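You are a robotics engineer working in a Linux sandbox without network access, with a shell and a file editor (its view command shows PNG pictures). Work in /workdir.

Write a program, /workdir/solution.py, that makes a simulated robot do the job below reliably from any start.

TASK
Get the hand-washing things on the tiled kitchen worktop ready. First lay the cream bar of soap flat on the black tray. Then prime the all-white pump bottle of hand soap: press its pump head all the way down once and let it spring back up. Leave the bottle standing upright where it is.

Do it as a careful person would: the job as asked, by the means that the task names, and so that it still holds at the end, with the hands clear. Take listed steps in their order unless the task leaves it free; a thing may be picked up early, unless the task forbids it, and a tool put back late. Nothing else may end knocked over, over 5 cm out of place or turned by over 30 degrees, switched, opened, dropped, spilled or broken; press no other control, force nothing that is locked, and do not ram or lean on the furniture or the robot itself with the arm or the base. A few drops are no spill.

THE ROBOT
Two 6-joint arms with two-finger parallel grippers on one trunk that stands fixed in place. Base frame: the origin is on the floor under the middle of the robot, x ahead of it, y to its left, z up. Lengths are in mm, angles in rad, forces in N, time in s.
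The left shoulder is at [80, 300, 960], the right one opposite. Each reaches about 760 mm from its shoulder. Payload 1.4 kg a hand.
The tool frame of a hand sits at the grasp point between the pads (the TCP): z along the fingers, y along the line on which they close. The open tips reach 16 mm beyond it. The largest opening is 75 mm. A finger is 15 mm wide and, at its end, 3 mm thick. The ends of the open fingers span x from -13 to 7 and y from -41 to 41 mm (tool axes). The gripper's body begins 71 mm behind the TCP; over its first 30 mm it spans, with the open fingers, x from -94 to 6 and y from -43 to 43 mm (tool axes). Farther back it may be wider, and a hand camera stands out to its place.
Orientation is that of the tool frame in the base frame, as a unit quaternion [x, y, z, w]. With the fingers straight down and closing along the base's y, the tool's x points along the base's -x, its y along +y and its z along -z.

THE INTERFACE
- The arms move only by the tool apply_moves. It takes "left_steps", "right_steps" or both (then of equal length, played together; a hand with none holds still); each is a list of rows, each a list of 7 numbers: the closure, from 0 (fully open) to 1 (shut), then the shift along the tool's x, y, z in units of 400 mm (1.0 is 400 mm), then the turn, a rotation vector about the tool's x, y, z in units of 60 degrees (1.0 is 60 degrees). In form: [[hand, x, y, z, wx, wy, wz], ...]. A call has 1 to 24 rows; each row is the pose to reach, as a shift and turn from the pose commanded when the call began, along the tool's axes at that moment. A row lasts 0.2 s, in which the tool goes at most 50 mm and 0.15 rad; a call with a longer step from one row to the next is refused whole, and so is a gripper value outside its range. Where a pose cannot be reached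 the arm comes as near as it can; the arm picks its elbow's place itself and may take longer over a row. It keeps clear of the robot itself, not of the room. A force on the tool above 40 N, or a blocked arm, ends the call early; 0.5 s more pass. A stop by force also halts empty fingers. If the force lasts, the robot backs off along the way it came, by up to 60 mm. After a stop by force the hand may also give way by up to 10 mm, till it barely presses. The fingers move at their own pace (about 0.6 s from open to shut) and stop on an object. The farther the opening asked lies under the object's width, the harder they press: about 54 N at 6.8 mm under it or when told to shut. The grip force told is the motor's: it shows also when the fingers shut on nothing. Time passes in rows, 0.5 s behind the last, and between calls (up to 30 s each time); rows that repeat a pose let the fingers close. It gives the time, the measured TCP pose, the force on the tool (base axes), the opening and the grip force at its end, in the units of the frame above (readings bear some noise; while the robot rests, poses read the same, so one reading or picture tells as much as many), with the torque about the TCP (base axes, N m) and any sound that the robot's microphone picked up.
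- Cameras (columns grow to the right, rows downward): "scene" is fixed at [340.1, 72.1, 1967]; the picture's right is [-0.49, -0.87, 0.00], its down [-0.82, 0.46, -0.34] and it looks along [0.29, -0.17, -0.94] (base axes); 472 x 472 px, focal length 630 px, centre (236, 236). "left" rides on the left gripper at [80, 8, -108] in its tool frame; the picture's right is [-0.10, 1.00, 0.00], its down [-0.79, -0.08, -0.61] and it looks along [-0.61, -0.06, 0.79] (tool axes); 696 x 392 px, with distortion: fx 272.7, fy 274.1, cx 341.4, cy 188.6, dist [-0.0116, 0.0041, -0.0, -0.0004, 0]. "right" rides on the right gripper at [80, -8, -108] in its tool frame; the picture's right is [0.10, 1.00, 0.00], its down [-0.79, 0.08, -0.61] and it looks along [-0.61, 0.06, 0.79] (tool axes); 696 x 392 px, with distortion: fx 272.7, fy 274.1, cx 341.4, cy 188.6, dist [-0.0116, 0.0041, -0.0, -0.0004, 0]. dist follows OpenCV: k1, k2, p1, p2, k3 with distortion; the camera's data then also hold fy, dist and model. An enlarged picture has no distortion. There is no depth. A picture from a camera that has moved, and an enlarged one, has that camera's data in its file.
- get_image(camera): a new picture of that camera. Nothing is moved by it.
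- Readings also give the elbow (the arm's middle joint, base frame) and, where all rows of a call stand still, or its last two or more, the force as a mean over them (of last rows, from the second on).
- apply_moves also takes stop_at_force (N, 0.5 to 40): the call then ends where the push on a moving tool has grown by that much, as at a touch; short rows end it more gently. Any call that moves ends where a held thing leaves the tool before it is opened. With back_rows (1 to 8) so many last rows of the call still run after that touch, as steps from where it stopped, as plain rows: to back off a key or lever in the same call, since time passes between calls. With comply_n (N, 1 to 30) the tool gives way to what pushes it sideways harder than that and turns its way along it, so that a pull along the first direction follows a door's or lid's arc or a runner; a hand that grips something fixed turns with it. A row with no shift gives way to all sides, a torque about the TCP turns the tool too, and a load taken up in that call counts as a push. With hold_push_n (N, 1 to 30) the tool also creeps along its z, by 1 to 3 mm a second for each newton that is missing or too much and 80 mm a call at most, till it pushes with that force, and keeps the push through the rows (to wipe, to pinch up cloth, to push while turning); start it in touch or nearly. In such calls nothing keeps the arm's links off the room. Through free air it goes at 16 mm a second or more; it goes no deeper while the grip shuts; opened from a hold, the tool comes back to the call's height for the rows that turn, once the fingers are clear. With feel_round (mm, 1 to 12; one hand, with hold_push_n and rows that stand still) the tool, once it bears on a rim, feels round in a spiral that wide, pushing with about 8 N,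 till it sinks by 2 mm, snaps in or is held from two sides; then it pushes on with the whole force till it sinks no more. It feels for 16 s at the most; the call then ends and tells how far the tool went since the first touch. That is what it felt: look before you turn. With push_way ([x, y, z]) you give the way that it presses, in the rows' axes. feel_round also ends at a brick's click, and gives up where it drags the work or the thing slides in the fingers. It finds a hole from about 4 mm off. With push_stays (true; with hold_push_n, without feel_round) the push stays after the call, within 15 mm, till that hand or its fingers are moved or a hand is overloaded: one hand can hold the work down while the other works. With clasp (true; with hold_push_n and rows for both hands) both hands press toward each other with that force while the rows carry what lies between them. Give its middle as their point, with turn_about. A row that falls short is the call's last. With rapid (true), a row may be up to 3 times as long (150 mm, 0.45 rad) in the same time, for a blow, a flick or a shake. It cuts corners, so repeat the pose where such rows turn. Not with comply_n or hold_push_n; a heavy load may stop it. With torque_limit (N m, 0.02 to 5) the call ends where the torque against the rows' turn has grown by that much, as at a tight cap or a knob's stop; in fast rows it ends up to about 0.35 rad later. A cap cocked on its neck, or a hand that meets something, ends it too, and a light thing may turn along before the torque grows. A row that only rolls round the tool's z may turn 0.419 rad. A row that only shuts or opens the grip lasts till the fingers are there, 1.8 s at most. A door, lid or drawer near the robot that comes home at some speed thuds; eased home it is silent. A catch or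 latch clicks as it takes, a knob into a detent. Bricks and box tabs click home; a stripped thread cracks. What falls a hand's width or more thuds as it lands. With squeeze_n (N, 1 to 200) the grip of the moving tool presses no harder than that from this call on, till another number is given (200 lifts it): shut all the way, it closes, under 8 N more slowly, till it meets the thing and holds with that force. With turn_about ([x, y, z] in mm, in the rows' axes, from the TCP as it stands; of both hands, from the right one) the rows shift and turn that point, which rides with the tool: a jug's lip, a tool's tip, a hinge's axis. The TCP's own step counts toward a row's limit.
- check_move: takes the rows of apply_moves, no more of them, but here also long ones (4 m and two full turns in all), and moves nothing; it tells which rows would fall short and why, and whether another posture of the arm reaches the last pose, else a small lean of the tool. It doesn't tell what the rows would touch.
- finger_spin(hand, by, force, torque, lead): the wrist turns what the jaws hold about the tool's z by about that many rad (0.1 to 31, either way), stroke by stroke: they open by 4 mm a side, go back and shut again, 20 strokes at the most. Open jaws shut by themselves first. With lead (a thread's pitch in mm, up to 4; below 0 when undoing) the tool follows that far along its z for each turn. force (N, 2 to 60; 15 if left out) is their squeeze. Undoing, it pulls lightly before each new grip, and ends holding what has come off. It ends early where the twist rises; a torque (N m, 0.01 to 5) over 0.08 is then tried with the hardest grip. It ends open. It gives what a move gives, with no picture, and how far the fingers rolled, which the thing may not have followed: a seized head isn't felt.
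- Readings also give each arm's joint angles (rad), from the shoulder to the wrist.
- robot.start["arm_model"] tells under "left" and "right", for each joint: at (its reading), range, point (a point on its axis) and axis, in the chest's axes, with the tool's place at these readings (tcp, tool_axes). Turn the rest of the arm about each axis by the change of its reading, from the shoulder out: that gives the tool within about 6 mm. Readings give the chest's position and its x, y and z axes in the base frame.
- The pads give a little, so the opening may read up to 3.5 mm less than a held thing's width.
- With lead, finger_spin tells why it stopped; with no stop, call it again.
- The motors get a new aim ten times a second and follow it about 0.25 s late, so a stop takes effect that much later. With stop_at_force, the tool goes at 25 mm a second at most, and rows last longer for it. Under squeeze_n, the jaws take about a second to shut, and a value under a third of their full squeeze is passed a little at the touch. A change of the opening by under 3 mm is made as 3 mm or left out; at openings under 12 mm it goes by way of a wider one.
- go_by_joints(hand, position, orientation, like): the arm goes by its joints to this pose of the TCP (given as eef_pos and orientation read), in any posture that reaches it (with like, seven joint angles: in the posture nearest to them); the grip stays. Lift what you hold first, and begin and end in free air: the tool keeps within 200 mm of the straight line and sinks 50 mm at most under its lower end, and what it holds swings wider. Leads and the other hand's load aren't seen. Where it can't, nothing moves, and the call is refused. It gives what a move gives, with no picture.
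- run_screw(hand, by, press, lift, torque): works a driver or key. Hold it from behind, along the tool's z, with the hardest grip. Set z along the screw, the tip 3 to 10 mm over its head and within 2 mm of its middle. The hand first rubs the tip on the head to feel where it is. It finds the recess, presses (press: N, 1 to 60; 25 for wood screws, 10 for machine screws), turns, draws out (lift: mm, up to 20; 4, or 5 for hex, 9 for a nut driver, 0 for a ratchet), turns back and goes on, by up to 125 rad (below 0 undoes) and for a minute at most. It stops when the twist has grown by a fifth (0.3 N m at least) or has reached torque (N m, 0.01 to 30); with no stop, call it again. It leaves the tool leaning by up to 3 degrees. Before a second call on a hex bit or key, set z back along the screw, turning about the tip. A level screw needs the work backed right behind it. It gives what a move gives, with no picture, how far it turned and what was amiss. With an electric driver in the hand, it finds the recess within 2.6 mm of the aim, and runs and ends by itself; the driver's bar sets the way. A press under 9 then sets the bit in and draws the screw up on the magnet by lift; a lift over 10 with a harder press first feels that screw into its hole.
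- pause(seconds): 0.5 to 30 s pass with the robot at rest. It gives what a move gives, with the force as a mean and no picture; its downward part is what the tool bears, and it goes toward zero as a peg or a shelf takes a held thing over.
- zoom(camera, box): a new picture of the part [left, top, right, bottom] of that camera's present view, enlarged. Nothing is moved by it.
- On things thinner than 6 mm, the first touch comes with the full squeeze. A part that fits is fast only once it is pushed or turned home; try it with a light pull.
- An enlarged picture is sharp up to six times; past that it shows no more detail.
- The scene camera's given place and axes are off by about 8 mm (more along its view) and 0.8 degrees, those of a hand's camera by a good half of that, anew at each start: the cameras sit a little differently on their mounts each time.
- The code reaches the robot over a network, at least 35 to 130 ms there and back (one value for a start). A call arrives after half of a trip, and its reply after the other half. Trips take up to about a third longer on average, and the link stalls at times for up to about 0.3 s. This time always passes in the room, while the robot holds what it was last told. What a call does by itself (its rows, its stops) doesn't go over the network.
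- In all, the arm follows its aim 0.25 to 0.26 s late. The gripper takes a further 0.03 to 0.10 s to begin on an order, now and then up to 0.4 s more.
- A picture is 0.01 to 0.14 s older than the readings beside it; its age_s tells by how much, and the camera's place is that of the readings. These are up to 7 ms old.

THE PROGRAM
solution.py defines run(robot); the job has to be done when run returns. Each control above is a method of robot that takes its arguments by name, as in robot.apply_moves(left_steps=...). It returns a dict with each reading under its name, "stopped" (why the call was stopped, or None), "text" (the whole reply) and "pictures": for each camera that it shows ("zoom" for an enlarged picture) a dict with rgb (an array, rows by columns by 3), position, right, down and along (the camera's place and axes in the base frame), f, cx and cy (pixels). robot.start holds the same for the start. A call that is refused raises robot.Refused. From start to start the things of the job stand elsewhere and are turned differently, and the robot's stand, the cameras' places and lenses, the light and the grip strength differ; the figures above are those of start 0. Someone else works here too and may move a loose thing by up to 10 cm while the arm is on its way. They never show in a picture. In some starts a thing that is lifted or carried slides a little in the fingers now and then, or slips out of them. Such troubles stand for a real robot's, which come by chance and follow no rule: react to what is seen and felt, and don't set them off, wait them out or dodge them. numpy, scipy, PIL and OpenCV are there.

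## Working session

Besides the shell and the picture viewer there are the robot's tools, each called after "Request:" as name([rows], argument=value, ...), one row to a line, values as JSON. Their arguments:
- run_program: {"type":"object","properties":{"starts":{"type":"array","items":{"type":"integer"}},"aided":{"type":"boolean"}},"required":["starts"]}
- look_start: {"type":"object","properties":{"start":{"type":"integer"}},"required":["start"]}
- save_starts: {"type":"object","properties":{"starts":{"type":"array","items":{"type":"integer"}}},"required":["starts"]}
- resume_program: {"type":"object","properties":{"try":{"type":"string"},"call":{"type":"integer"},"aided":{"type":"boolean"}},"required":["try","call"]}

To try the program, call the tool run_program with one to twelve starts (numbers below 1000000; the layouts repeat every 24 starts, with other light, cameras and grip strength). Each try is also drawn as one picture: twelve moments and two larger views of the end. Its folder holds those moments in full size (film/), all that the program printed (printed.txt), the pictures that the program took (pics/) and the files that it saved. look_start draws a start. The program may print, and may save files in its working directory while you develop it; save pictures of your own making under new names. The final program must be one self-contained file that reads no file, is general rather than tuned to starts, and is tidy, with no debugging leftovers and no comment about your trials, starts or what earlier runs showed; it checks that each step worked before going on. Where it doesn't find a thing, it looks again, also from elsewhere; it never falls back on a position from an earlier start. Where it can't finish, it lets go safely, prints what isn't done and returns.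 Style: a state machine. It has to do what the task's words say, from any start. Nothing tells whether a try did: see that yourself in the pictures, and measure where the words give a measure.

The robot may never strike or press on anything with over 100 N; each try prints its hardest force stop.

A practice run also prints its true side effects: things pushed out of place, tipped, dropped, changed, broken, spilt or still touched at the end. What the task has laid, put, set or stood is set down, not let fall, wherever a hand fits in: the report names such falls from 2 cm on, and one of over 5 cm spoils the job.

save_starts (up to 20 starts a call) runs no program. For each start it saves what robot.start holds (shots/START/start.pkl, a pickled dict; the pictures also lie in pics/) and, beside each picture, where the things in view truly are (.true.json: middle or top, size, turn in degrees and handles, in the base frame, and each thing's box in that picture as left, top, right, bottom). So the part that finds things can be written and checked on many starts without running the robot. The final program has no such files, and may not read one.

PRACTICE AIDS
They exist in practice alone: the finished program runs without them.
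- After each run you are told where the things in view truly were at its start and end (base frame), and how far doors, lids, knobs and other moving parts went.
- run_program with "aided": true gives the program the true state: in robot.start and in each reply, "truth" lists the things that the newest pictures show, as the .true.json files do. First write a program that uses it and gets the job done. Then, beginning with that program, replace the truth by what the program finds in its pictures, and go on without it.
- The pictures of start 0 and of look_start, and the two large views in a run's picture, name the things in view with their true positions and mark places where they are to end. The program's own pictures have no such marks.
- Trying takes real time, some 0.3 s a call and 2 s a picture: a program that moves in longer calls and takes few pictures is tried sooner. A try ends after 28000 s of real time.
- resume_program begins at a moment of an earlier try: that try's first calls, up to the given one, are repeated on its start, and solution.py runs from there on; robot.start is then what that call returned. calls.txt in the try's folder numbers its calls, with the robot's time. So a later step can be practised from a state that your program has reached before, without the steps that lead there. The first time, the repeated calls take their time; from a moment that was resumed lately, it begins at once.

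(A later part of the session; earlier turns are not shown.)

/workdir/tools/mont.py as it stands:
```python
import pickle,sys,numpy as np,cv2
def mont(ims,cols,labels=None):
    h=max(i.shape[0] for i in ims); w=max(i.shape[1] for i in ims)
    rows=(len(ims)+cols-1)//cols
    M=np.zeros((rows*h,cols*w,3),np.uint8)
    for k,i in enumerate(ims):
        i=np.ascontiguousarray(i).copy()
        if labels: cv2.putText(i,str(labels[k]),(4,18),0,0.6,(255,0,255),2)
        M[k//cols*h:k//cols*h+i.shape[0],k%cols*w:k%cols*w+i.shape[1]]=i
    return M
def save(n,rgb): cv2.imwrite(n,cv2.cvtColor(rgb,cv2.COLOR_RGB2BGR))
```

View /workdir/view/m0.png

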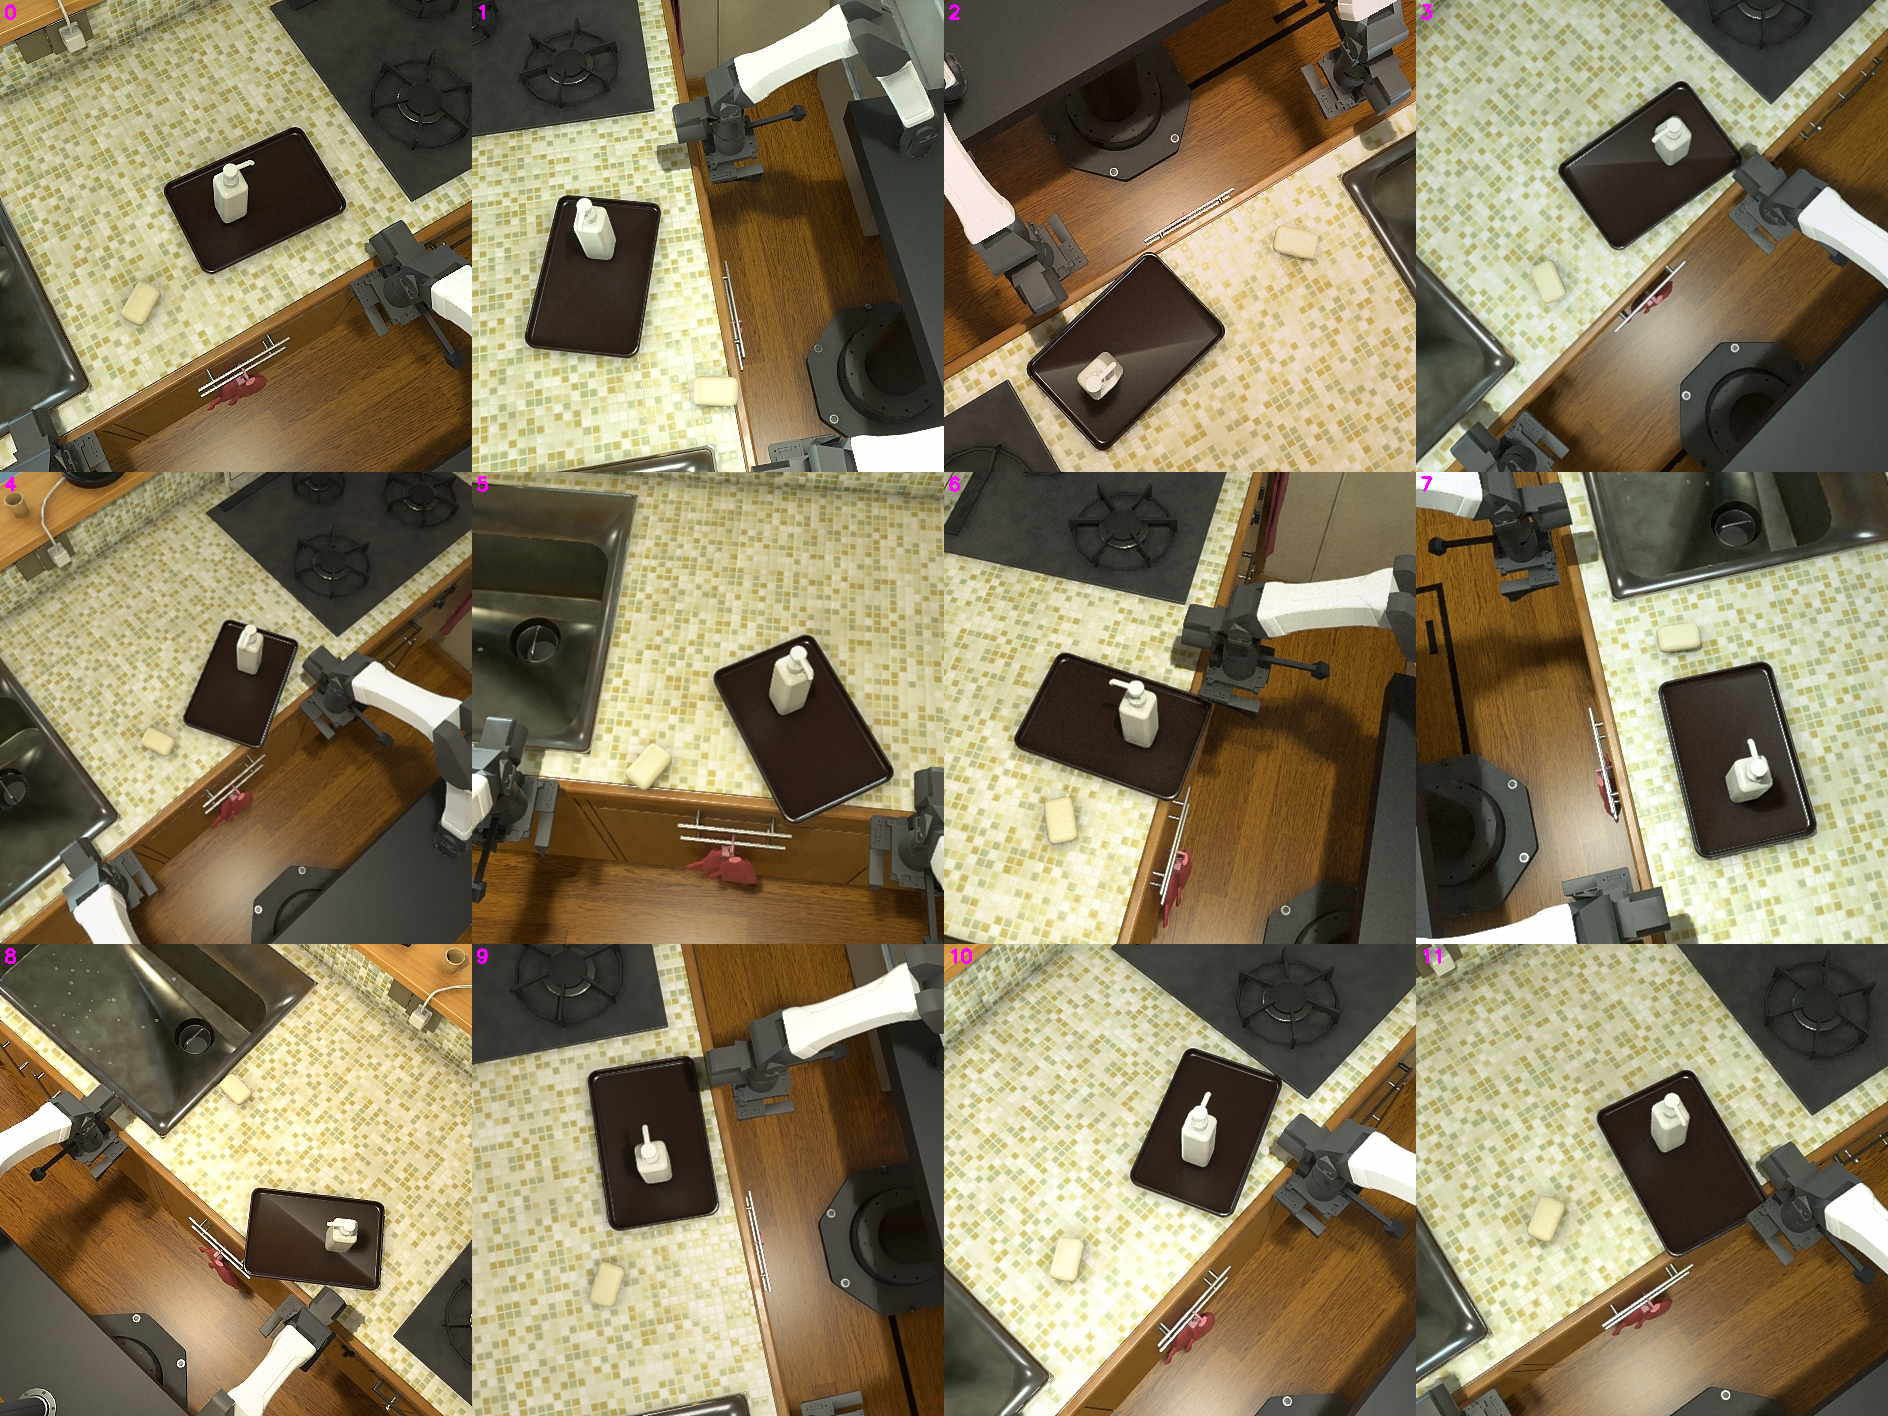

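View /workdir/view/m1.png

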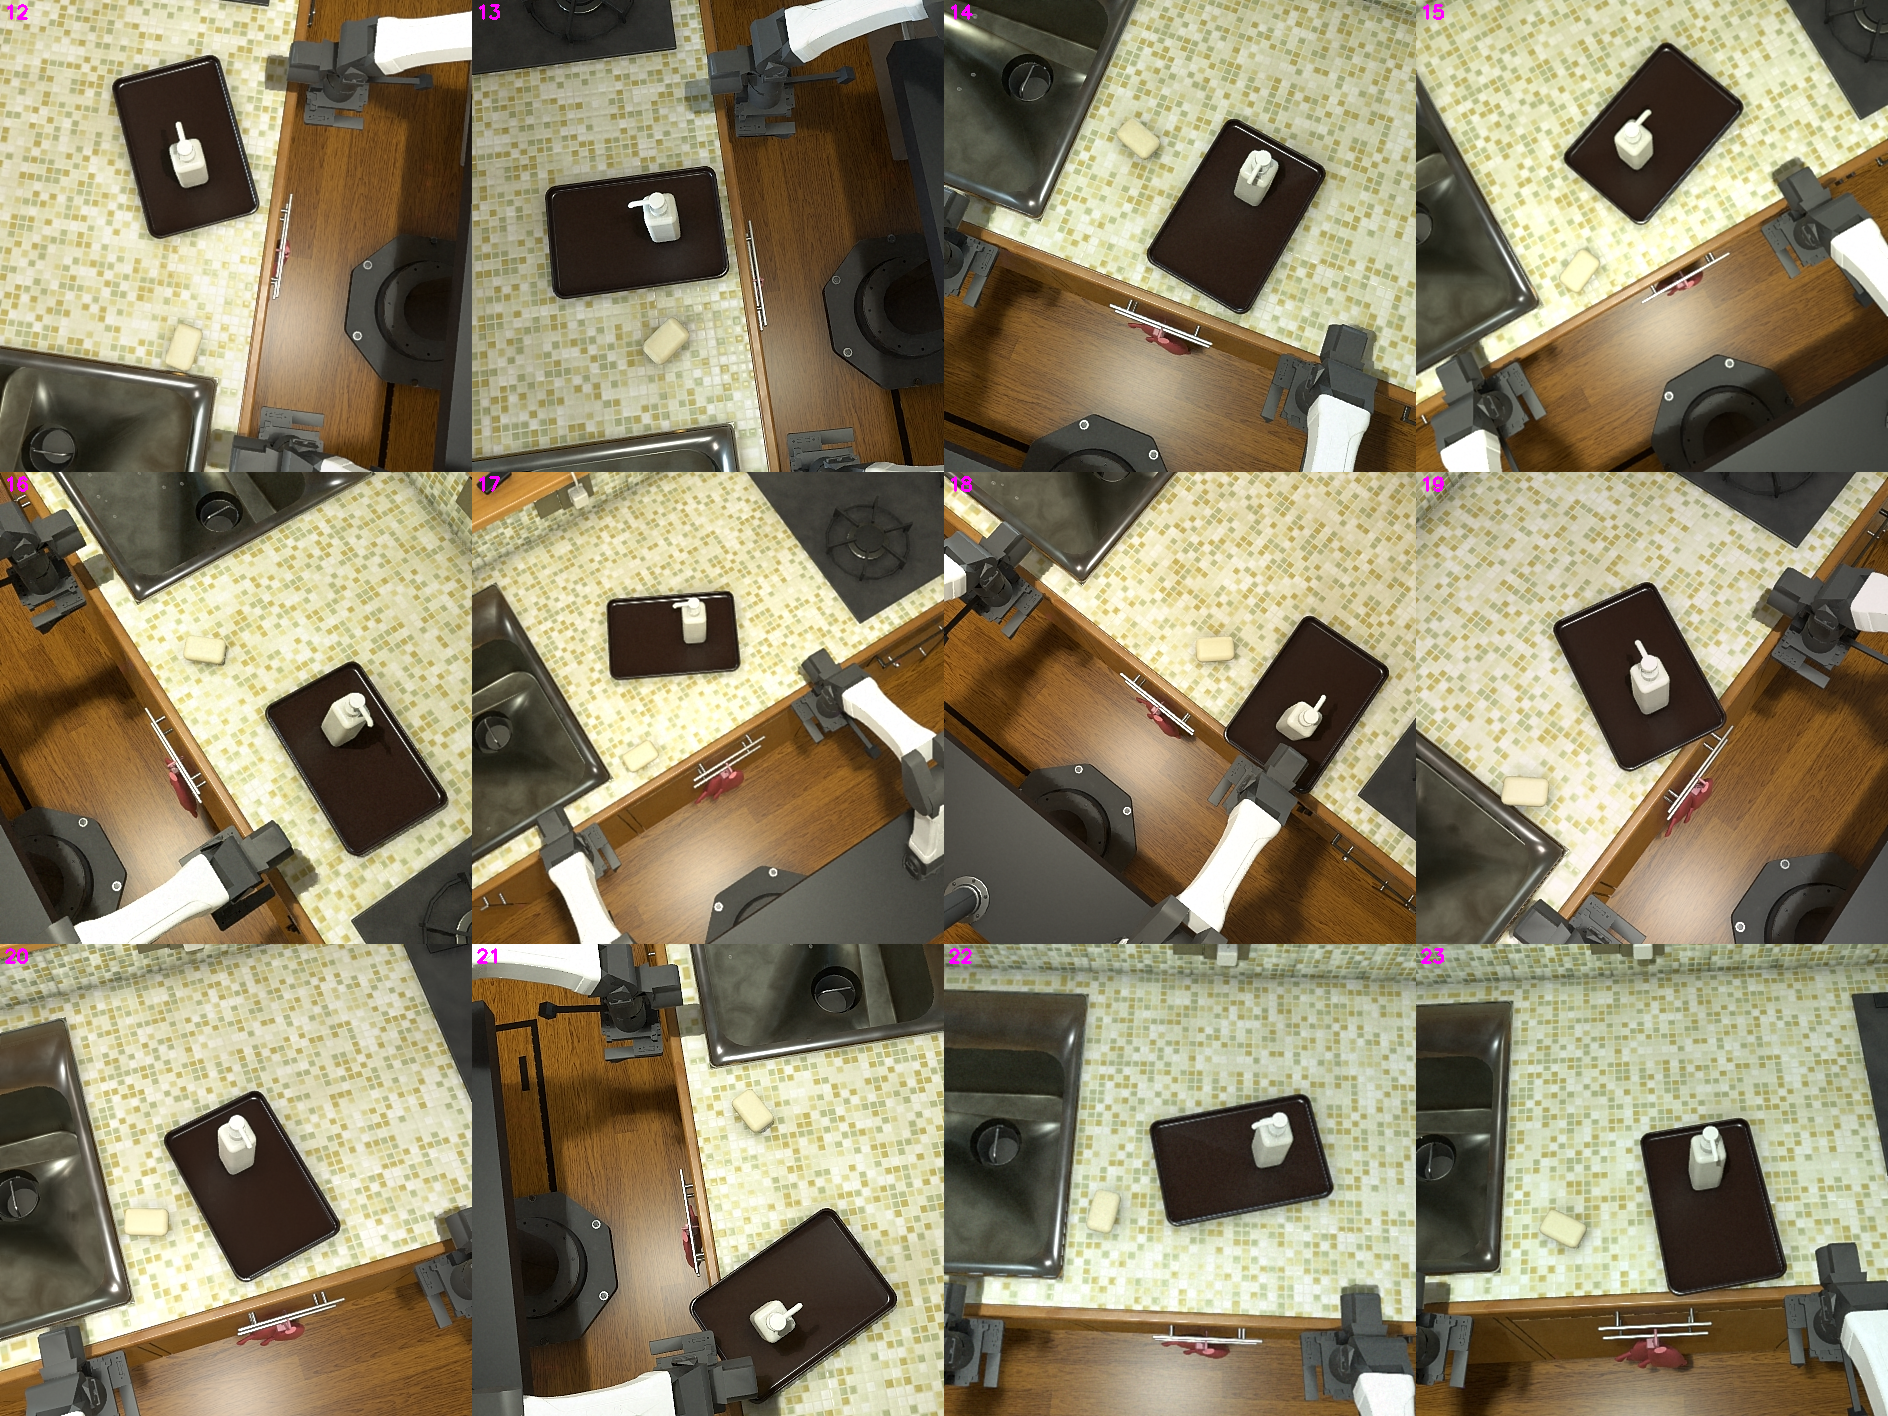

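```bash
cd /workdir; python3 - <<'E'
import json,pickle,numpy as np
for s in range(24):
    d=pickle.load(open(f'/workdir/shots/{s}/start.pkl','rb'))
    T={}
    for c in('scene','left','right'):
        for x in json.load(open(f'/workdir/shots/{s}/pics/000_{c}.true.json'))['things']: T[x['name']]=x
    so=np.array(T['bar of soap']['centre']); yaw=T['bar of soap']['yaw']
    o=f'{s:2d} drawer {T.get("chopstick drawer",{}).get("handles")} {T.get("chopstick drawer",{}).get("axis")} soap {so} '
    for sy in(300,-300):
        v=so[:2]-[60,sy]; az=np.degrees(np.arctan2(v[1],v[0]))
        o+=f' | r {np.hypot(*v)-20:.0f} rel {(yaw-az+90)%180-90:4.0f}'
    p=np.array(T['hand soap pump']['handles'][0])
    o+=' pump r %.0f %.0f'%tuple(np.hypot(*(p[:2]-[60,sy]))-20 for sy in(300,-300))
    print(o)
print(set(n for s in range(40) for c in('scene','left','right') for n in [x['name'] for x in json.load(open(f'/workdir/shots/{s}/pics/000_{c}.true.json'))['things']]))
for s in (0,1,2):
    d=pickle.load(open(f'/workdir/shots/{s}/start.pkl','rb'))
    print(d['arm_model']['left']); print({k:v for k,v in d['pictures']['left'].items() if k!='rgb'})
E
python3 -c "import scipy,cv2,numpy,PIL;print(scipy.__version__,cv2.__version__,numpy.__version__)"; python3 -c "import matplotlib" 
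```

```text
 0 drawer [[482.0, -40.0, 785.0]] [-1.0, 0.0, 0.0] soap [654.  75. 892.]  | r 615 rel  -35 | r 682 rel  -88 pump r 791 668
 1 drawer [[482.0, -40.0, 785.0]] [-1.0, 0.0, 0.0] soap [548. 132. 893.]  | r 496 rel    8 | r 632 rel  -53 pump r 780 646
 2 drawer [[482.0, -40.0, 785.0]] [-1.0, 0.0, 0.0] soap [627.  86. 892.]  | r 586 rel   67 | r 666 rel   12 pump r 827 568
 3 drawer [[482.0, -40.0, 785.0]] [-1.0, 0.0, 0.0] soap [633.  73. 892.]  | r 596 rel    1 | r 664 rel  -54 pump r 793 568
 4 drawer [[482.0, -40.0, 785.0]] [-1.0, 0.0, 0.0] soap [648.  49. 892.]  | r 619 rel   46 | r 664 rel   -8 pump r 790 585
 5 drawer [[482.0, -40.0, 785.0]] [-1.0, 0.0, 0.0] soap [551. 111. 893.]  | r 506 rel  -12 | r 620 rel  -73 pump r 736 644
 6 drawer [[482.0, -40.0, 785.0]] [-1.0, 0.0, 0.0] soap [663.   4. 892.]  | r 652 rel  -37 | r 655 rel  -90 pump r 687 515
 7 drawer [[482.0, -40.0, 785.0]] [-1.0, 0.0, 0.0] soap [662. 118. 892.]  | r 609 rel   12 | r 713 rel  -40 pump r 766 636
 8 drawer [[482.0, -40.0, 785.0]] [-1.0, 0.0, 0.0] soap [769. 171. 892.]  | r 701 rel  -84 | r 831 rel   52 pump r 781 575
 9 drawer [[482.0, -40.0, 785.0]] [-1.0, 0.0, 0.0] soap [769. -13. 892.]  | r 755 rel   86 | r 745 rel   40 pump r 748 574
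10 drawer [[482.0, -40.0, 785.0]] [-1.0, 0.0, 0.0] soap [688.  63. 892.]  | r 651 rel  -37 | r 705 rel  -88 pump r 781 577
11 drawer [[482.0, -40.0, 785.0]] [-1.0, 0.0, 0.0] soap [679.  39. 892.]  | r 652 rel  -30 | r 686 rel  -82 pump r 793 611
12 drawer [[482.0, -40.0, 785.0]] [-1.0, 0.0, 0.0] soap [632. 170. 892.]  | r 567 rel  -88 | r 720 rel   40 pump r 723 608
13 drawer [[482.0, -40.0, 785.0]] [-1.0, 0.0, 0.0] soap [658.  71. 892.]  | r 620 rel   58 | r 684 rel    5 pump r 694 584
14 drawer [[482.0, -40.0, 785.0]] [-1.0, 0.0, 0.0] soap [765. 109. 892.]  | r 710 rel   84 | r 795 rel   39 pump r 780 694
15 drawer [[482.0, -90.0, 785.0]] [-1.0, 0.0, 0.0] soap [587.  75. 892.]  | r 553 rel  -43 | r 627 rel   79 pump r 766 669
16 drawer [[482.0, -40.0, 785.0]] [-1.0, 0.0, 0.0] soap [623.  64. 892.]  | r 590 rel  -18 | r 650 rel  -74 pump r 820 671
17 drawer [[482.0, -90.0, 785.0]] [-1.0, 0.0, 0.0] soap [576.  88. 892.]  | r 538 rel  -67 | r 626 rel   54 pump r 821 693
18 drawer [[482.0, -40.0, 785.0]] [-1.0, 0.0, 0.0] soap [627. -74. 892.]  | r 659 rel  -15 | r 590 rel  -70 pump r 775 524
19 drawer [[482.0, -40.0, 785.0]] [-1.0, 0.0, 0.0] soap [681. 184. 894.]  | r 612 rel   44 | r 767 rel   -5 pump r 645 582
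20 drawer [[482.0, -40.0, 785.0]] [-1.0, 0.0, 0.0] soap [691. 161. 892.]  | r 626 rel   84 | r 761 rel   36 pump r 747 733
21 drawer [[482.0, -40.0, 785.0]] [-1.0, 0.0, 0.0] soap [626. 120. 892.]  | r 574 rel  -45 | r 685 rel   80 pump r 736 511
22 drawer [[482.0, -90.0, 785.0]] [-1.0, 0.0, 0.0] soap [688. 101. 892.]  | r 639 rel    6 | r 725 rel  -45 pump r 870 735
23 drawer [[482.0, -40.0, 785.0]] [-1.0, 0.0, 0.0] soap [635. 108. 892.]  | r 586 rel   79 | r 685 rel   26 pump r 772 660
{'fish grill drawer', 'hand soap bottle', 'left burner knob', 'tea tray', 'lacquer tray', 'hand soap pump', 'rear burner knob', 'chopstick drawer', 'right sink cupboard door', 'bar of soap'}
{'at': [0.00663, 0.4592, 0.0, 1.60972, 1.06709, 1.58074, -0.00524], 'range': [[-2.58309, 3.01942], [-1.53589, 2.05949], [0.0, 0.0], [0.03491, 3.05433], [-1.53589, 1.53589], [0.03491, 3.10669], [-2.05949, 2.05949]], 'point': [[60.0, 300.0, -40.9], [80.0, 299.8, 0.0], [80.0, 299.8, 0.0], [197.0, 299.1, 236.7], [440.9, 297.5, 172.3], [480.8, 297.2, 98.6], [441.5, 297.8, 63.0]], 'axis': [[0.0, 0.0, -1.0], [0.0066, 1.0, 0.0], [0.0, 0.0, 0.0], [0.0066, 1.0, 0.0], [0.0066, 1.0, 0.0], [1.0, -0.0066, 0.0057], [-0.0058, -0.0099, 0.9999]], 'slides': [False, False, False, False, False, False, False], 'tcp': [398.3, 299.7, -68.2], 'tool_axes': [[-0.9999, 0.0118, -0.0056], [0.0117, 0.9999, 0.01], [0.0058, 0.0099, -0.9999]]}
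{'position': array([317.6, 307.6, 999.5]), 'right': array([0.1087, 0.994 , 0.01  ]), 'down': array([ 0.7816, -0.0917,  0.6169]), 'along': array([ 0.6142, -0.0593, -0.787 ]), 'f': 272.7, 'cx': 341.4, 'cy': 188.6, 'fy': 274.1, 'dist': array([-0.0116,  0.0041, -0.    , -0.0004,  0.    ]), 'model': 'radial', 'age_s': 0.019}
{'at': [0.00559, 0.46391, 0.0, 1.61932, 1.06849, 1.57586, -0.00401], 'range': [[-2.58309, 3.01942], [-1.53589, 2.05949], [0.0, 0.0], [0.03491, 3.05433], [-1.53589, 1.53589], [0.03491, 3.10669], [-2.05949, 2.05949]], 'point': [[60.0, 300.0, -40.9], [80.0, 299.9, 0.0], [80.0, 299.9, 0.0], [198.1, 299.2, 236.1], [441.1, 297.9, 168.3], [479.8, 297.7, 93.9], [440.0, 298.1, 59.0]], 'axis': [[0.0, 0.0, -1.0], [0.0056, 1.0, 0.0], [0.0, 0.0, 0.0], [0.0056, 1.0, 0.0], [0.0056, 1.0, 0.0], [0.9999, -0.0056, -0.0101], [0.0101, -0.0051, 0.9999]], 'slides': [False, False, False, False, False, False, False], 'tcp': [394.7, 299.1, -71.6], 'tool_axes': [[-0.9999, 0.0095, 0.0102], [0.0096, 0.9999, 0.005], [-0.0101, 0.0051, -0.9999]]}
{'position': array([315.6, 307.2, 997.3]), 'right': array([0.1074, 0.9942, 0.0036]), 'down': array([ 0.7928, -0.0878,  0.6032]), 'along': array([ 0.6   , -0.062 , -0.7976]), 'f': 272.7, 'cx': 341.4, 'cy': 188.6, 'fy': 274.1, 'dist': array([-0.0116,  0.0041, -0.    , -0.0004,  0.    ]), 'model': 'radial', 'age_s': 0.05}
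{'at': [0.00506, 0.46269, 0.0, 1.61321, 1.08176, 1.57778, -0.00367], 'range': [[-2.58309, 3.01942], [-1.53589, 2.05949], [0.0, 0.0], [0.03491, 3.05433], [-1.53589, 1.53589], [0.03491, 3.10669], [-2.05949, 2.05949]], 'point': [[60.0, 300.0, -40.9], [80.0, 299.9, 0.0], [80.0, 299.9, 0.0], [197.9, 299.3, 236.2], [441.3, 298.1, 170.2], [479.6, 297.9, 95.6], [439.5, 298.3, 60.9]], 'axis': [[0.0, 0.0, -1.0], [0.005, 1.0, 0.0], [0.0, 0.0, 0.0], [0.005, 1.0, 0.0], [0.005, 1.0, 0.0], [0.9999, -0.005, -0.016], [0.016, -0.007, 0.9998]], 'slides': [False, False, False, False, False, False, False], 'tcp': [393.4, 299.6, -69.4], 'tool_axes': [[-0.9998, 0.0087, 0.0161], [0.0088, 0.9999, 0.0069], [-0.016, 0.007, -0.9998]]}
{'position': array([ 315.6,  307.1, 1000.2]), 'right': array([0.1051, 0.9944, 0.0068]), 'down': array([ 0.7951, -0.0881,  0.6   ]), 'along': array([ 0.5973, -0.0577, -0.8   ]), 'f': 272.7, 'cx': 341.4, 'cy': 188.6, 'fy': 274.1, 'dist': array([-0.0116,  0.0041, -0.    , -0.0004,  0.    ]), 'model': 'radial', 'age_s': 0.111}
1.16.1 4.12.0 2.3.5Traceback (most recent call last):
  File "<string>", line 1, in <module>
    import matplotlib
ModuleNotFoundError: No module named 'matplotlib'
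```

```bash
cd /workdir; cat > kin.py <<'E'
import numpy as np
from scipy.spatial.transform import Rotation as Rot
J=[0,1,3,4,5,6]
def rot(axis,a):
    x,y,z=axis; K=np.array([[0,-z,y],[z,0,-x],[-y,x,0.]])
    return np.eye(3)+np.sin(a)*K+(1-np.cos(a))*K@K
class Kin:
    def __init__(s,start,hand):
        m=start['arm_model'][hand]; c=np.array(start['chest position'],float)
        s.at=np.array(m['at'])[J]; s.lim=np.array(m['range'])[J]
        s.pt=np.array(m['point'])[J]+c; ax=np.array(m['axis'])[J]; s.ax=ax/np.linalg.norm(ax,axis=1)[:,None]
        s.p0=np.array(m['tcp'])+c; s.R0=Rot.from_matrix(np.array(m['tool_axes']).T).as_matrix()
    def chain(s,q):
        R=np.eye(3); t=np.zeros(3); P=[];A=[]
        for i in range(6):
            P.append(R@s.pt[i]+t); A.append(R@s.ax[i])
            r=rot(s.ax[i],q[i]-s.at[i]); t=t+R@(s.pt[i]-r@s.pt[i]); R=R@r
        return R@s.p0+t,R@s.R0,np.array(P),np.array(A)
    def fk(s,q): return s.chain(q)[:2]
    def ik(s,p,R,q0=None,it=60,margin=0.0):
        q=(s.at if q0 is None else np.array(q0,float)).copy()
        for k in range(it):
            pp,RR,P,A=s.chain(q)
            e=np.r_[p-pp,200*Rot.from_matrix(R@RR.T).as_rotvec()]
            if np.abs(e).max()<0.2: return q,0.
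            Jm=np.vstack([np.cross(A,pp-P).T,200*A.T])
            dq=Jm.T@np.linalg.solve(Jm@Jm.T+100*np.eye(6),e)
            dq*=min(1,0.4/np.abs(dq).max())
            q=np.clip(q+dq,s.lim[:,0]+margin,s.lim[:,1]-margin)
        return q,float(np.linalg.norm(e))
def pose(az,tilt,roll=0.):
    """az: heading, tilt from vertical (deg), roll about tool z"""
    az,tilt,roll=np.radians([az,tilt,roll])
    z=np.array([np.sin(tilt)*np.cos(az),np.sin(tilt)*np.sin(az),-np.cos(tilt)])
    y=np.array([-np.sin(az),np.cos(az),0.]); x=np.cross(y,z)
    return np.c_[x,y,z]@rot([0,0,1],roll)
E
python3 - <<'E'
import pickle,sys,numpy as np
sys.path.insert(0,'/workdir')
from kin import *
d=pickle.load(open('/workdir/shots/0/start.pkl','rb'))
K=Kin(d,'left')
q=np.array([0,0,np.pi/2,0,np.pi/2,0])
np.set_printoptions(precision=2,suppress=True)
for q in ([0,0,np.pi/2,0,np.pi/2,0],[0,0,np.pi,0,np.pi/2,0],[0,0,0,0,np.pi/2,0]):
    print(*K.chain(np.array(q)),sep='\n');print()
print('max radial reach at z=892 by rel heading (rows) and tilt (cols)')
T=[0,10,20,30,40,50,60,70,80]
print('   ',T)
for rel in(0,15,30,45,60,75,90,105,120):
    row=[]
    for t in T:
        best=0;q=None
        for r in range(380,780,5):
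            qq,e=K.ik(np.array([80.+r,300,892]),pose(rel,t),q)
            if e<1: best=r;q=qq
            elif best: break
        row.append(best)
    print(rel,row)
E
```

```text
[ 565.27  300.06 1239.84]
[[ 0. -0.  1.]
 [-0.  1.  0.]
 [-1. -0.  0.]]
[[  60.    300.    918.9 ]
 [  80.    299.93  959.8 ]
 [  79.97  300.   1223.84]
 [ 325.    300.02 1283.8 ]
 [ 398.93  299.99 1323.29]
 [ 434.31  299.98 1283.78]]
[[ 0.  0. -1.]
 [-0.  1.  0.]
 [-0.  1. -0.]
 [-0.  1. -0.]
 [-0. -0.  1.]
 [-1. -0. -0.]]

[ 95.97 300.05 738.53]
[[-1. -0.  0.]
 [-0.  1.  0.]
 [-0.  0. -1.]]
[[  60.    300.    918.9 ]
 [  80.    299.93  959.8 ]
 [  79.97  300.   1223.84]
 [ 139.93  300.02  978.8 ]
 [ 179.42  299.98  904.88]
 [ 139.92  299.97  869.5 ]]
[[ 0.  0. -1.]
 [-0.  1.  0.]
 [-0.  1. -0.]
 [-0.  1.  0.]
 [ 1.  0.  0.]
 [-0.  0.  1.]]

[  63.97  300.05 1709.14]
[[ 1.  0. -0.]
 [-0.  1.  0.]
 [ 0. -0.  1.]]
[[  60.    300.    918.9 ]
 [  80.    299.93  959.8 ]
 [  79.97  300.   1223.84]
 [  20.01  300.01 1468.87]
 [ -19.48  299.97 1542.8 ]
 [  20.02  299.96 1578.18]]
[[ 0.  0. -1.]
 [-0.  1.  0.]
 [-0.  1. -0.]
 [-0.  1. -0.]
 [-1. -0. -0.]
 [ 0.  0. -1.]]

max radial reach at z=892 by rel heading (rows) and tilt (cols)
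    [0, 10, 20, 30, 40, 50, 60, 70, 80]
0 [435, 485, 525, 570, 615, 655, 695, 725, 745]
15 [435, 485, 525, 570, 610, 650, 685, 715, 735]
30 [440, 485, 520, 560, 600, 635, 670, 695, 715]
45 [445, 480, 515, 545, 575, 610, 635, 665, 685]
60 [455, 480, 505, 525, 545, 570, 590, 615, 640]
75 [465, 480, 490, 500, 510, 520, 525, 525, 505]
90 [475, 475, 475, 470, 460, 435, 0, 0, 0]
105 [490, 475, 455, 425, 0, 0, 0, 0, 0]
120 [500, 0, 0, 0, 0, 0, 0, 0, 0]
```

```bash
cd /workdir; cat > solution.py <<'E'
import sys,pickle,os
sys.path.insert(0,'/workdir')
import numpy as np
from kin import *
np.set_printoptions(precision=3,suppress=True,linewidth=200)
LOG=[]
def run(robot):
    print(os.getcwd(),os.listdir('.'))
    s=robot.start
    K={h:Kin(s,h) for h in('left','right')}
    def rep(tag,r,h):
        LOG.append((tag,r))
        if h+'_eef_pos' in r:
            q=np.array(r[h+'_joint angles'])[J]
            print(tag,r['stopped'],r['clock'],r[h+'_eef_pos'],'fk',K[h].fk(q)[0],'q',q,'F',r[h+'_force'],list(r['pictures']))
    def go(h,p,R):
        r=robot.go_by_joints(hand=h,position=list(map(float,p)),orientation=Rot.from_matrix(R).as_quat().tolist())
        Rm=Rot.from_quat(r[h+'_orientation']).as_matrix()
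        print('cmd',p,'roterr',np.degrees(Rot.from_matrix(Rm@R.T).as_rotvec()))
        rep('go',r,h); return r
    def pics(tag):
        for c in('left','right','scene'): LOG.append((tag+c,robot.get_image(camera=c)))
    r=robot.apply_moves(left_steps=[[0,0,0,-k*40/400,0,0,0] for k in(1,2,3,4)],right_steps=[[0,0,0,-k*40/400,0,0,0] for k in(1,2,3,4)])
    print(r['text']); print(r.keys()); rep('up',r,'left')
    r=go('left',[560,150,1050],pose(0,70)); print(r['text'])
    r=robot.zoom(camera='scene',box=[60,260,220,420]); print(r['text'],r['pictures']['zoom']['rgb'].shape,{k:v for k,v in r['pictures']['zoom'].items() if k!='rgb'}); LOG.append(('z',r))
    r=robot.zoom(camera='scene',box=[150,100,360,300]); print(r['pictures']['zoom']['rgb'].shape); LOG.append(('z',r))
    r=robot.zoom(camera='scene',box=[0,0,472,472]); print(r['pictures']['zoom']['rgb'].shape); LOG.append(('z',r))
    r=robot.zoom(camera='scene',box=[190,140,270,230]); print(r['pictures']['zoom']['rgb'].shape); LOG.append(('z',r))
    go('right',[470,-150,1060],pose(70,50))
    pics('a')
    r=robot.zoom(camera='right',box=[150,0,550,392]); print(r['pictures']['zoom']['rgb'].shape); LOG.append(('z',r))
    r=robot.apply_moves(left_steps=[[1,0,0,0,0,0,0]]); rep('shut',r,'left'); print(r['text'])
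    pics('b')
    r=robot.check_move(left_steps=[[1,0,0,k/4,0,0,0] for k in (1,2,3)]); print(r['text'],r.keys())
    pickle.dump(LOG,open('log.pkl','wb'))
E
```

```text
(no output)
```

Request:
run_program(starts=[0], aided=true)

```text
start 0: the program ran to its end; ended at 6 s after 16 calls; force stops 0; side effects: none; picture: runs/003_start0/film.png
truly, at the start (base frame, mm): bar of soap middle [654.0, 75.0, 892.0], turned -56.0 degrees; tea tray top [729.0, -204.0, 885.0], turned 86.0 degrees; hand soap pump middle [732.0, -162.0, 1050.0], slid to -0.0 (shut 0.0, open 13.0); left burner knob middle [507.0, -430.0, 780.0], turned to -0.0 degrees (shut 0.0, open 150.0); rear burner knob middle [507.0, -430.0, 700.0], turned to 0.0 degrees (shut 0.0, open 150.0); lacquer tray middle [729.0, -204.0, 889.0], turned 86.0 degrees; hand soap bottle middle [732.0, -154.0, 957.0], turned -3.0 degrees; chopstick drawer middle [702.0, -61.0, 767.0], slid to 0.0 (shut 0.0, open 400.0); right sink cupboard door middle [523.0, 448.0, 505.0], turned to 0.0 degrees (shut 0.0, open 100.0); fish grill drawer middle [602.0, -655.0, 704.0], slid to 0.0 (shut 0.0, open 320.0)
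truly, at the end (base frame, mm): bar of soap middle [654.0, 75.0, 892.0], turned -56.0 degrees; tea tray top [729.0, -204.0, 885.0], turned 86.0 degrees; hand soap pump middle [732.0, -162.0, 1050.0], slid to -0.0 (shut 0.0, open 13.0); hand soap bottle middle [732.0, -154.0, 957.0], turned -3.0 degrees; lacquer tray middle [729.0, -204.0, 889.0], turned 86.0 degrees; chopstick drawer middle [702.0, -61.0, 767.0], slid to 0.0 (shut 0.0, open 400.0)
truly, parts that move: hand soap pump slides from 0 (shut) to 13 (open) mm: -0 at the start, -0 to -0 on the way, -0 at the end; left burner knob turns from 0 (shut) to 150 (open) degrees: -0 at the start, -0 to -0 on the way, -0 at the end; rear burner knob turns from 0 (shut) to 150 (open) degrees: 0 at the start, 0 to 0 on the way, 0 at the end; chopstick drawer slides from 0 (shut) to 400 (open) mm: 0 at the start, 0 to 0 on the way, 0 at the end; right sink cupboard door turns from 0 (shut) to 100 (open) degrees: 0 at the start, 0 to 0 on the way, 0 at the end; fish grill drawer slides from 0 (shut) to 320 (open) mm: 0 at the start, 0 to 0 on the way, 0 at the end
.394  0.208  1.773 -0.024  1.936  0.136] F [2.7, 0.6, 1.3] []
clock: 2.7
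left_eef_pos: [561.5, 149.4, 1048.1]
left_orientation: [0.005, 0.822, 0.001, 0.569]
left_force: [2.7, 0.6, 1.3]
left_torque: [0.02, 0.08, -0.08]
left_opening: 74.9
left_finger_force: 0.1
left_joint angles: [0.394, 0.208, 0.0, 1.773, -0.024, 1.936, 0.136]
left_elbow: [129.0, 271.0, 1218.1]
right_eef_pos: [395.0, -302.1, 1007.8]
right_orientation: [-0.001, 1.0, -0.002, -0.002]
right_force: [-1.9, -0.6, -2.7]
right_torque: [0.03, -0.02, 0.01]
right_opening: 74.9
right_finger_force: 0.1
right_joint angles: [-0.003, 0.442, 0.0, 1.173, 1.531, 1.574, -0.007]
right_elbow: [193.1, -299.9, 1199.0]
chest position: [0.0, -0.0, 959.8]
chest axes: [[1.0, 0.0, 0.0], [0.0, 1.0, 0.0], [0.0, 0.0, 1.0]]
2.95 times; it has an f, cx and cy of its own (472, 472, 3) {'position': array([ 340.1,   72.1, 1967. ]), 'right': array([-0.492, -0.87 ,  0.   ]), 'down': array([-0.819,  0.464, -0.338]), 'along': array([ 0.294, -0.167, -0.941]), 'f': 1859.5, 'cx': 519.2, 'cy': -70.8, 'age_s': 0.103}
(472, 472, 3)
(472, 472, 3)
(472, 472, 3)
cmd [470, -150, 1060] roterr [-0.469  0.474 -0.494]
go None 4.1 [471.7, -151.0, 1057.1] fk [ 471.808 -151.08  1057.133] q [ 0.15   0.305  1.3    1.023  0.843 -0.86 ] F [0.5, -0.1, 0.0] []
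(390, 696, 3)
shut None 5.7 [561.4, 149.5, 1046.7] fk [ 561.63   149.993 1045.585] q [ 0.394  0.208  1.784 -0.037  1.937  0.136] F [2.9, -0.9, 0.0] []
clock: 5.7
left_eef_pos: [561.4, 149.5, 1046.7]
left_orientation: [0.004, 0.821, 0.001, 0.571]
left_force: [2.9, -0.9, 0.0]
left_mean force: [4.12, -1.21, 1.38]
left_torque: [0.04, 0.05, -0.04]
left_opening: 0.0
left_finger_force: 41.7
left_joint angles: [0.394, 0.208, 0.0, 1.784, -0.037, 1.937, 0.136]
left_elbow: [129.0, 271.0, 1218.1]
right_eef_pos: [471.9, -151.0, 1057.2]
right_orientation: [-0.519, 0.746, 0.239, 0.343]
right_force: [2.4, -0.1, 1.9]
right_mean force: [2.51, -0.01, 0.99]
right_torque: [-0.05, -0.02, -0.06]
right_opening: 74.9
right_finger_force: 0.1
right_joint angles: [0.15, 0.305, 0.0, 1.3, 1.023, 0.841, -0.867]
right_elbow: [157.9, -284.9, 1212.0]
left joints allow a turn about the tool's z of: [2.094, -1.92]
chest position: [0.0, -0.0, 959.8]
chest axes: [[1.0, 0.0, 0.0], [0.0, 1.0, 0.0], [0.0, 0.0, 1.0]]
left hand would fall short: row 3 (row 3: the arm is stretched; short by 82.0 mm and 0.0 rad; no clear posture reaches the last pose from here) dict_keys(['stopped', 'text', 'left hand would fall short', 'truth', 'pictures'])
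```

```bash
cd /workdir; ls -R runs/003_start0 | head -80; head -c 2500 runs/003_start0/printed.txt; cat runs/003_start0/calls.txt | cut -c1-200
```

```text
runs/003_start0:
calls.txt
film
film.png
log.pkl
pics
printed.txt
solution.py

runs/003_start0/film:
00_0s.png
01_0s.png
02_4s.png
03_4s.png
04_4s.png
05_4s.png
06_6s.png
07_6s.png
08_6s.png
09_6s.png
10_6s.png
11_6s.png

runs/003_start0/pics:
000_left.json
000_left.png
000_right.json
000_right.png
000_scene.json
000_scene.png
003_zoom.json
003_zoom.png
004_zoom.json
004_zoom.png
005_zoom.json
005_zoom.png
006_zoom.json
006_zoom.png
008_left.json
008_left.png
009_right.json
009_right.png
010_scene.json
010_scene.png
011_zoom.json
011_zoom.png
013_left.json
013_left.png
014_right.json
014_right.png
015_scene.json
015_scene.png
/workdir/runs/003_start0 ['.link', 'solution.py', 'printed.txt', 'pics']
clock: 1.4
left_eef_pos: [394.1, 299.1, 1010.5]
left_orientation: [0.006, 1.0, 0.005, 0.001]
left_force: [-4.5, 0.6, -4.4]
left_torque: [0.02, -0.02, -0.01]
left_opening: 74.9
left_finger_force: 0.0
left_joint angles: [0.009, 0.429, 0.0, 1.176, 1.531, 1.581, -0.005]
left_elbow: [190.0, 299.0, 1200.0]
left hand out of reach, approached as far as the arm can: row 4 (row 4: joint 4 at its end (1 is at the shoulder); short by 39.0 mm and 0.0 rad)
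right_eef_pos: [395.0, -302.1, 1007.7]
right_orientation: [-0.001, 1.0, -0.002, -0.003]
right_force: [-0.7, 0.8, -2.6]
right_torque: [0.0, -0.03, 0.01]
right_opening: 74.9
right_finger_force: 0.1
right_joint angles: [-0.003, 0.442, 0.0, 1.175, 1.531, 1.574, -0.007]
right_elbow: [193.1, -299.9, 1199.0]
right hand out of reach, approached as far as the arm can: row 4 (row 4: joint 4 at its end (1 is at the shoulder); short by 37.0 mm and 0.0 rad)
left joints allow a turn about the tool's z of: [2.094, -2.094]
right joints allow a turn about the tool's z of: [2.094, -2.094]
chest position: [0.0, -0.0, 959.8]
chest axes: [[1.0, 0.0, 0.0], [0.0, 1.0, 0.0], [0.0, 0.0, 1.0]]
dict_keys(['stopped', 'text', 'clock', 'left_eef_pos', 'left_orientation', 'left_force', 'left_torque', 'left_opening', 'left_finger_force', 'left_joint angles', 'left_elbow', 'left hand out of reach, approached as far as the arm can', 'right_eef_pos', 'right_orientation', 'right_force', 'right_torque', 'right_opening', 'right_finger_force', 'right_joint angles', 'right_elbow', 'right hand out of reach, approached as far as the arm can', "left joints allow a turn about the tool's z of", "right joints allow a turn about the tool's z of", 'chest position', 'chest axes', 'truth', 'pictures'])
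up None 1.4 [394.1, 299.1, 1010.5] fk [ 394.137  298.968 1010.969] q [ 0.009  0.429  1.176  1.531  1.581 -0.005] F [-4.5, 0.6, -4.4] []
cmd [560, 150, 1050] roterr [ 0.423  0.617 -0.404]
go None 2.7 [561.5, 149.4, 1048.1] fk [ 561.829  149.74  1047.901] q [ 0.394  0.208  1.773 -0.024  1.936  0.136] F [2.7, 0.6, 1.3] []
clock: 2.7
left_eef_pos: [561.5, 149.4, 1048.1]
left_orientation: [0.005, 0.822, 0.001, 0.569]
left_force: [2.7, 0.6, 1.3]
left_torque: [0.02, 0.08, -0.08]
left_opening: 74.9
left_finger_force: 0.1
left_joint angles: [0.394, 0.208, 0.0, 1.773, -0.024, 1.936, 0.136]
left_elbow: [129.0, 271.0, 1218.1]
right_eef_pos: [395.0, -302.1, 1007.8]
right_orientation: [-0.001, 1.0, -0.002, -0.01 1.4 s apply_moves
2 2.7 s go_by_joints
3 2.7 s zoom
4 2.8 s zoom
5 3.0 s zoom
6 3.0 s zoom
7 4.1 s go_by_joints
8 4.2 s get_image
9 4.2 s get_image
10 4.3 s get_image
11 4.3 s zoom
12 5.7 s apply_moves
13 5.8 s get_image
14 5.8 s get_image
15 5.9 s get_image
16 6.0 s check_move
```

View /workdir/runs/003_start0/film.png

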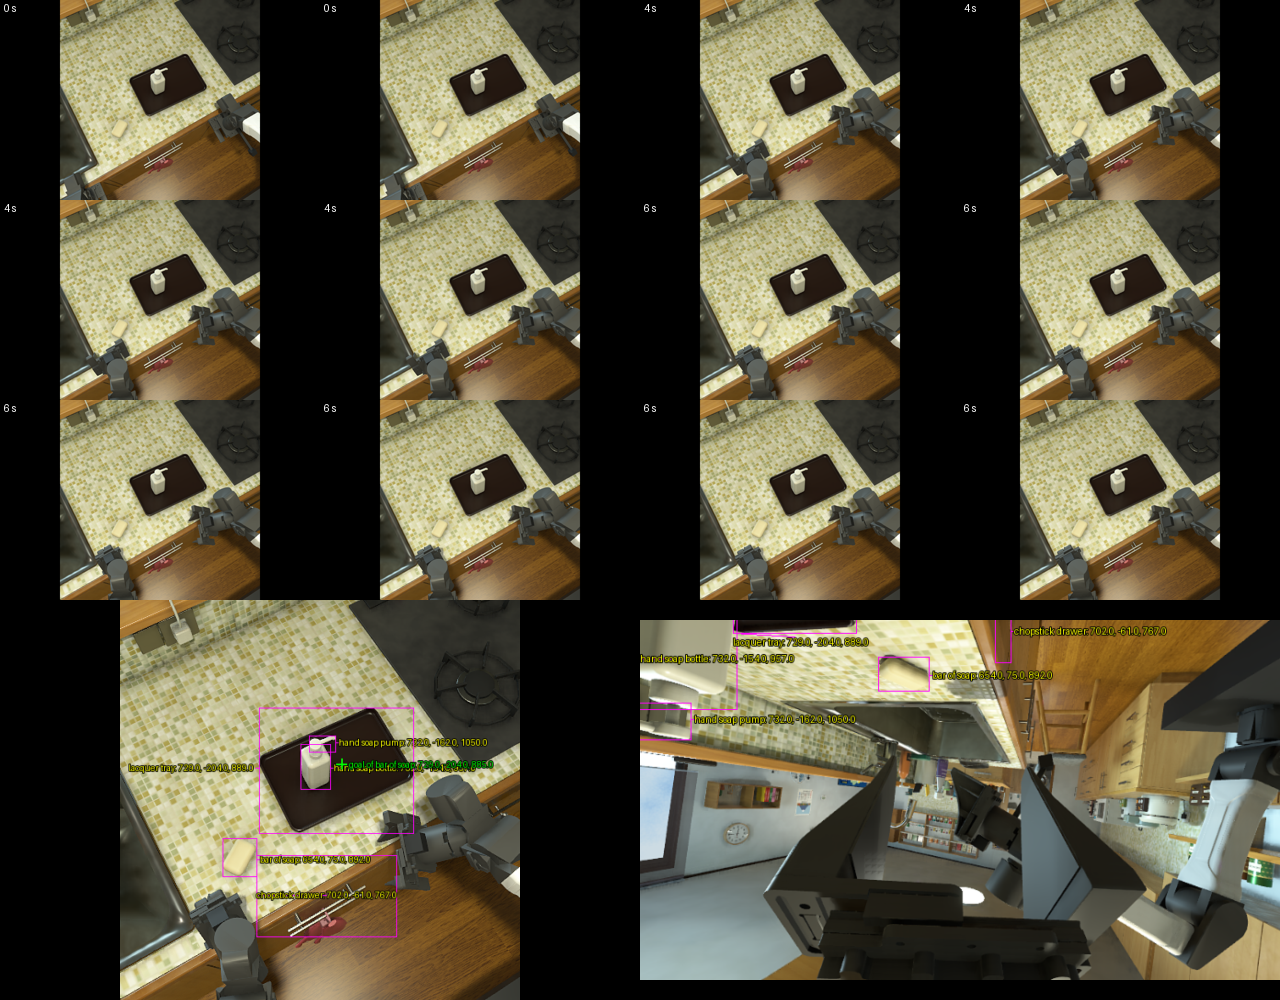

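```bash
cd /workdir; python3 -c "
import sys; sys.path.insert(0,'tools')
from mont import *
L=lambda n: cv2.imread('runs/003_start0/pics/'+n+'.png')[...,::-1]
save('view/a.png',mont([L(n) for n in ['003_zoom','004_zoom','006_zoom','011_zoom','008_left','013_left']],2))
"; cat runs/003_start0/pics/011_zoom.json
```

```text
{"position": [432.8, -278.2, 1067.1], "right": [-0.9558, 0.2845, -0.0741], "down": [-0.0563, 0.0701, 0.996], "along": [0.2885, 0.9561, -0.0509], "f": 270.0, "cx": 339.0, "cy": 187.2, "age_s": 0.033}
```

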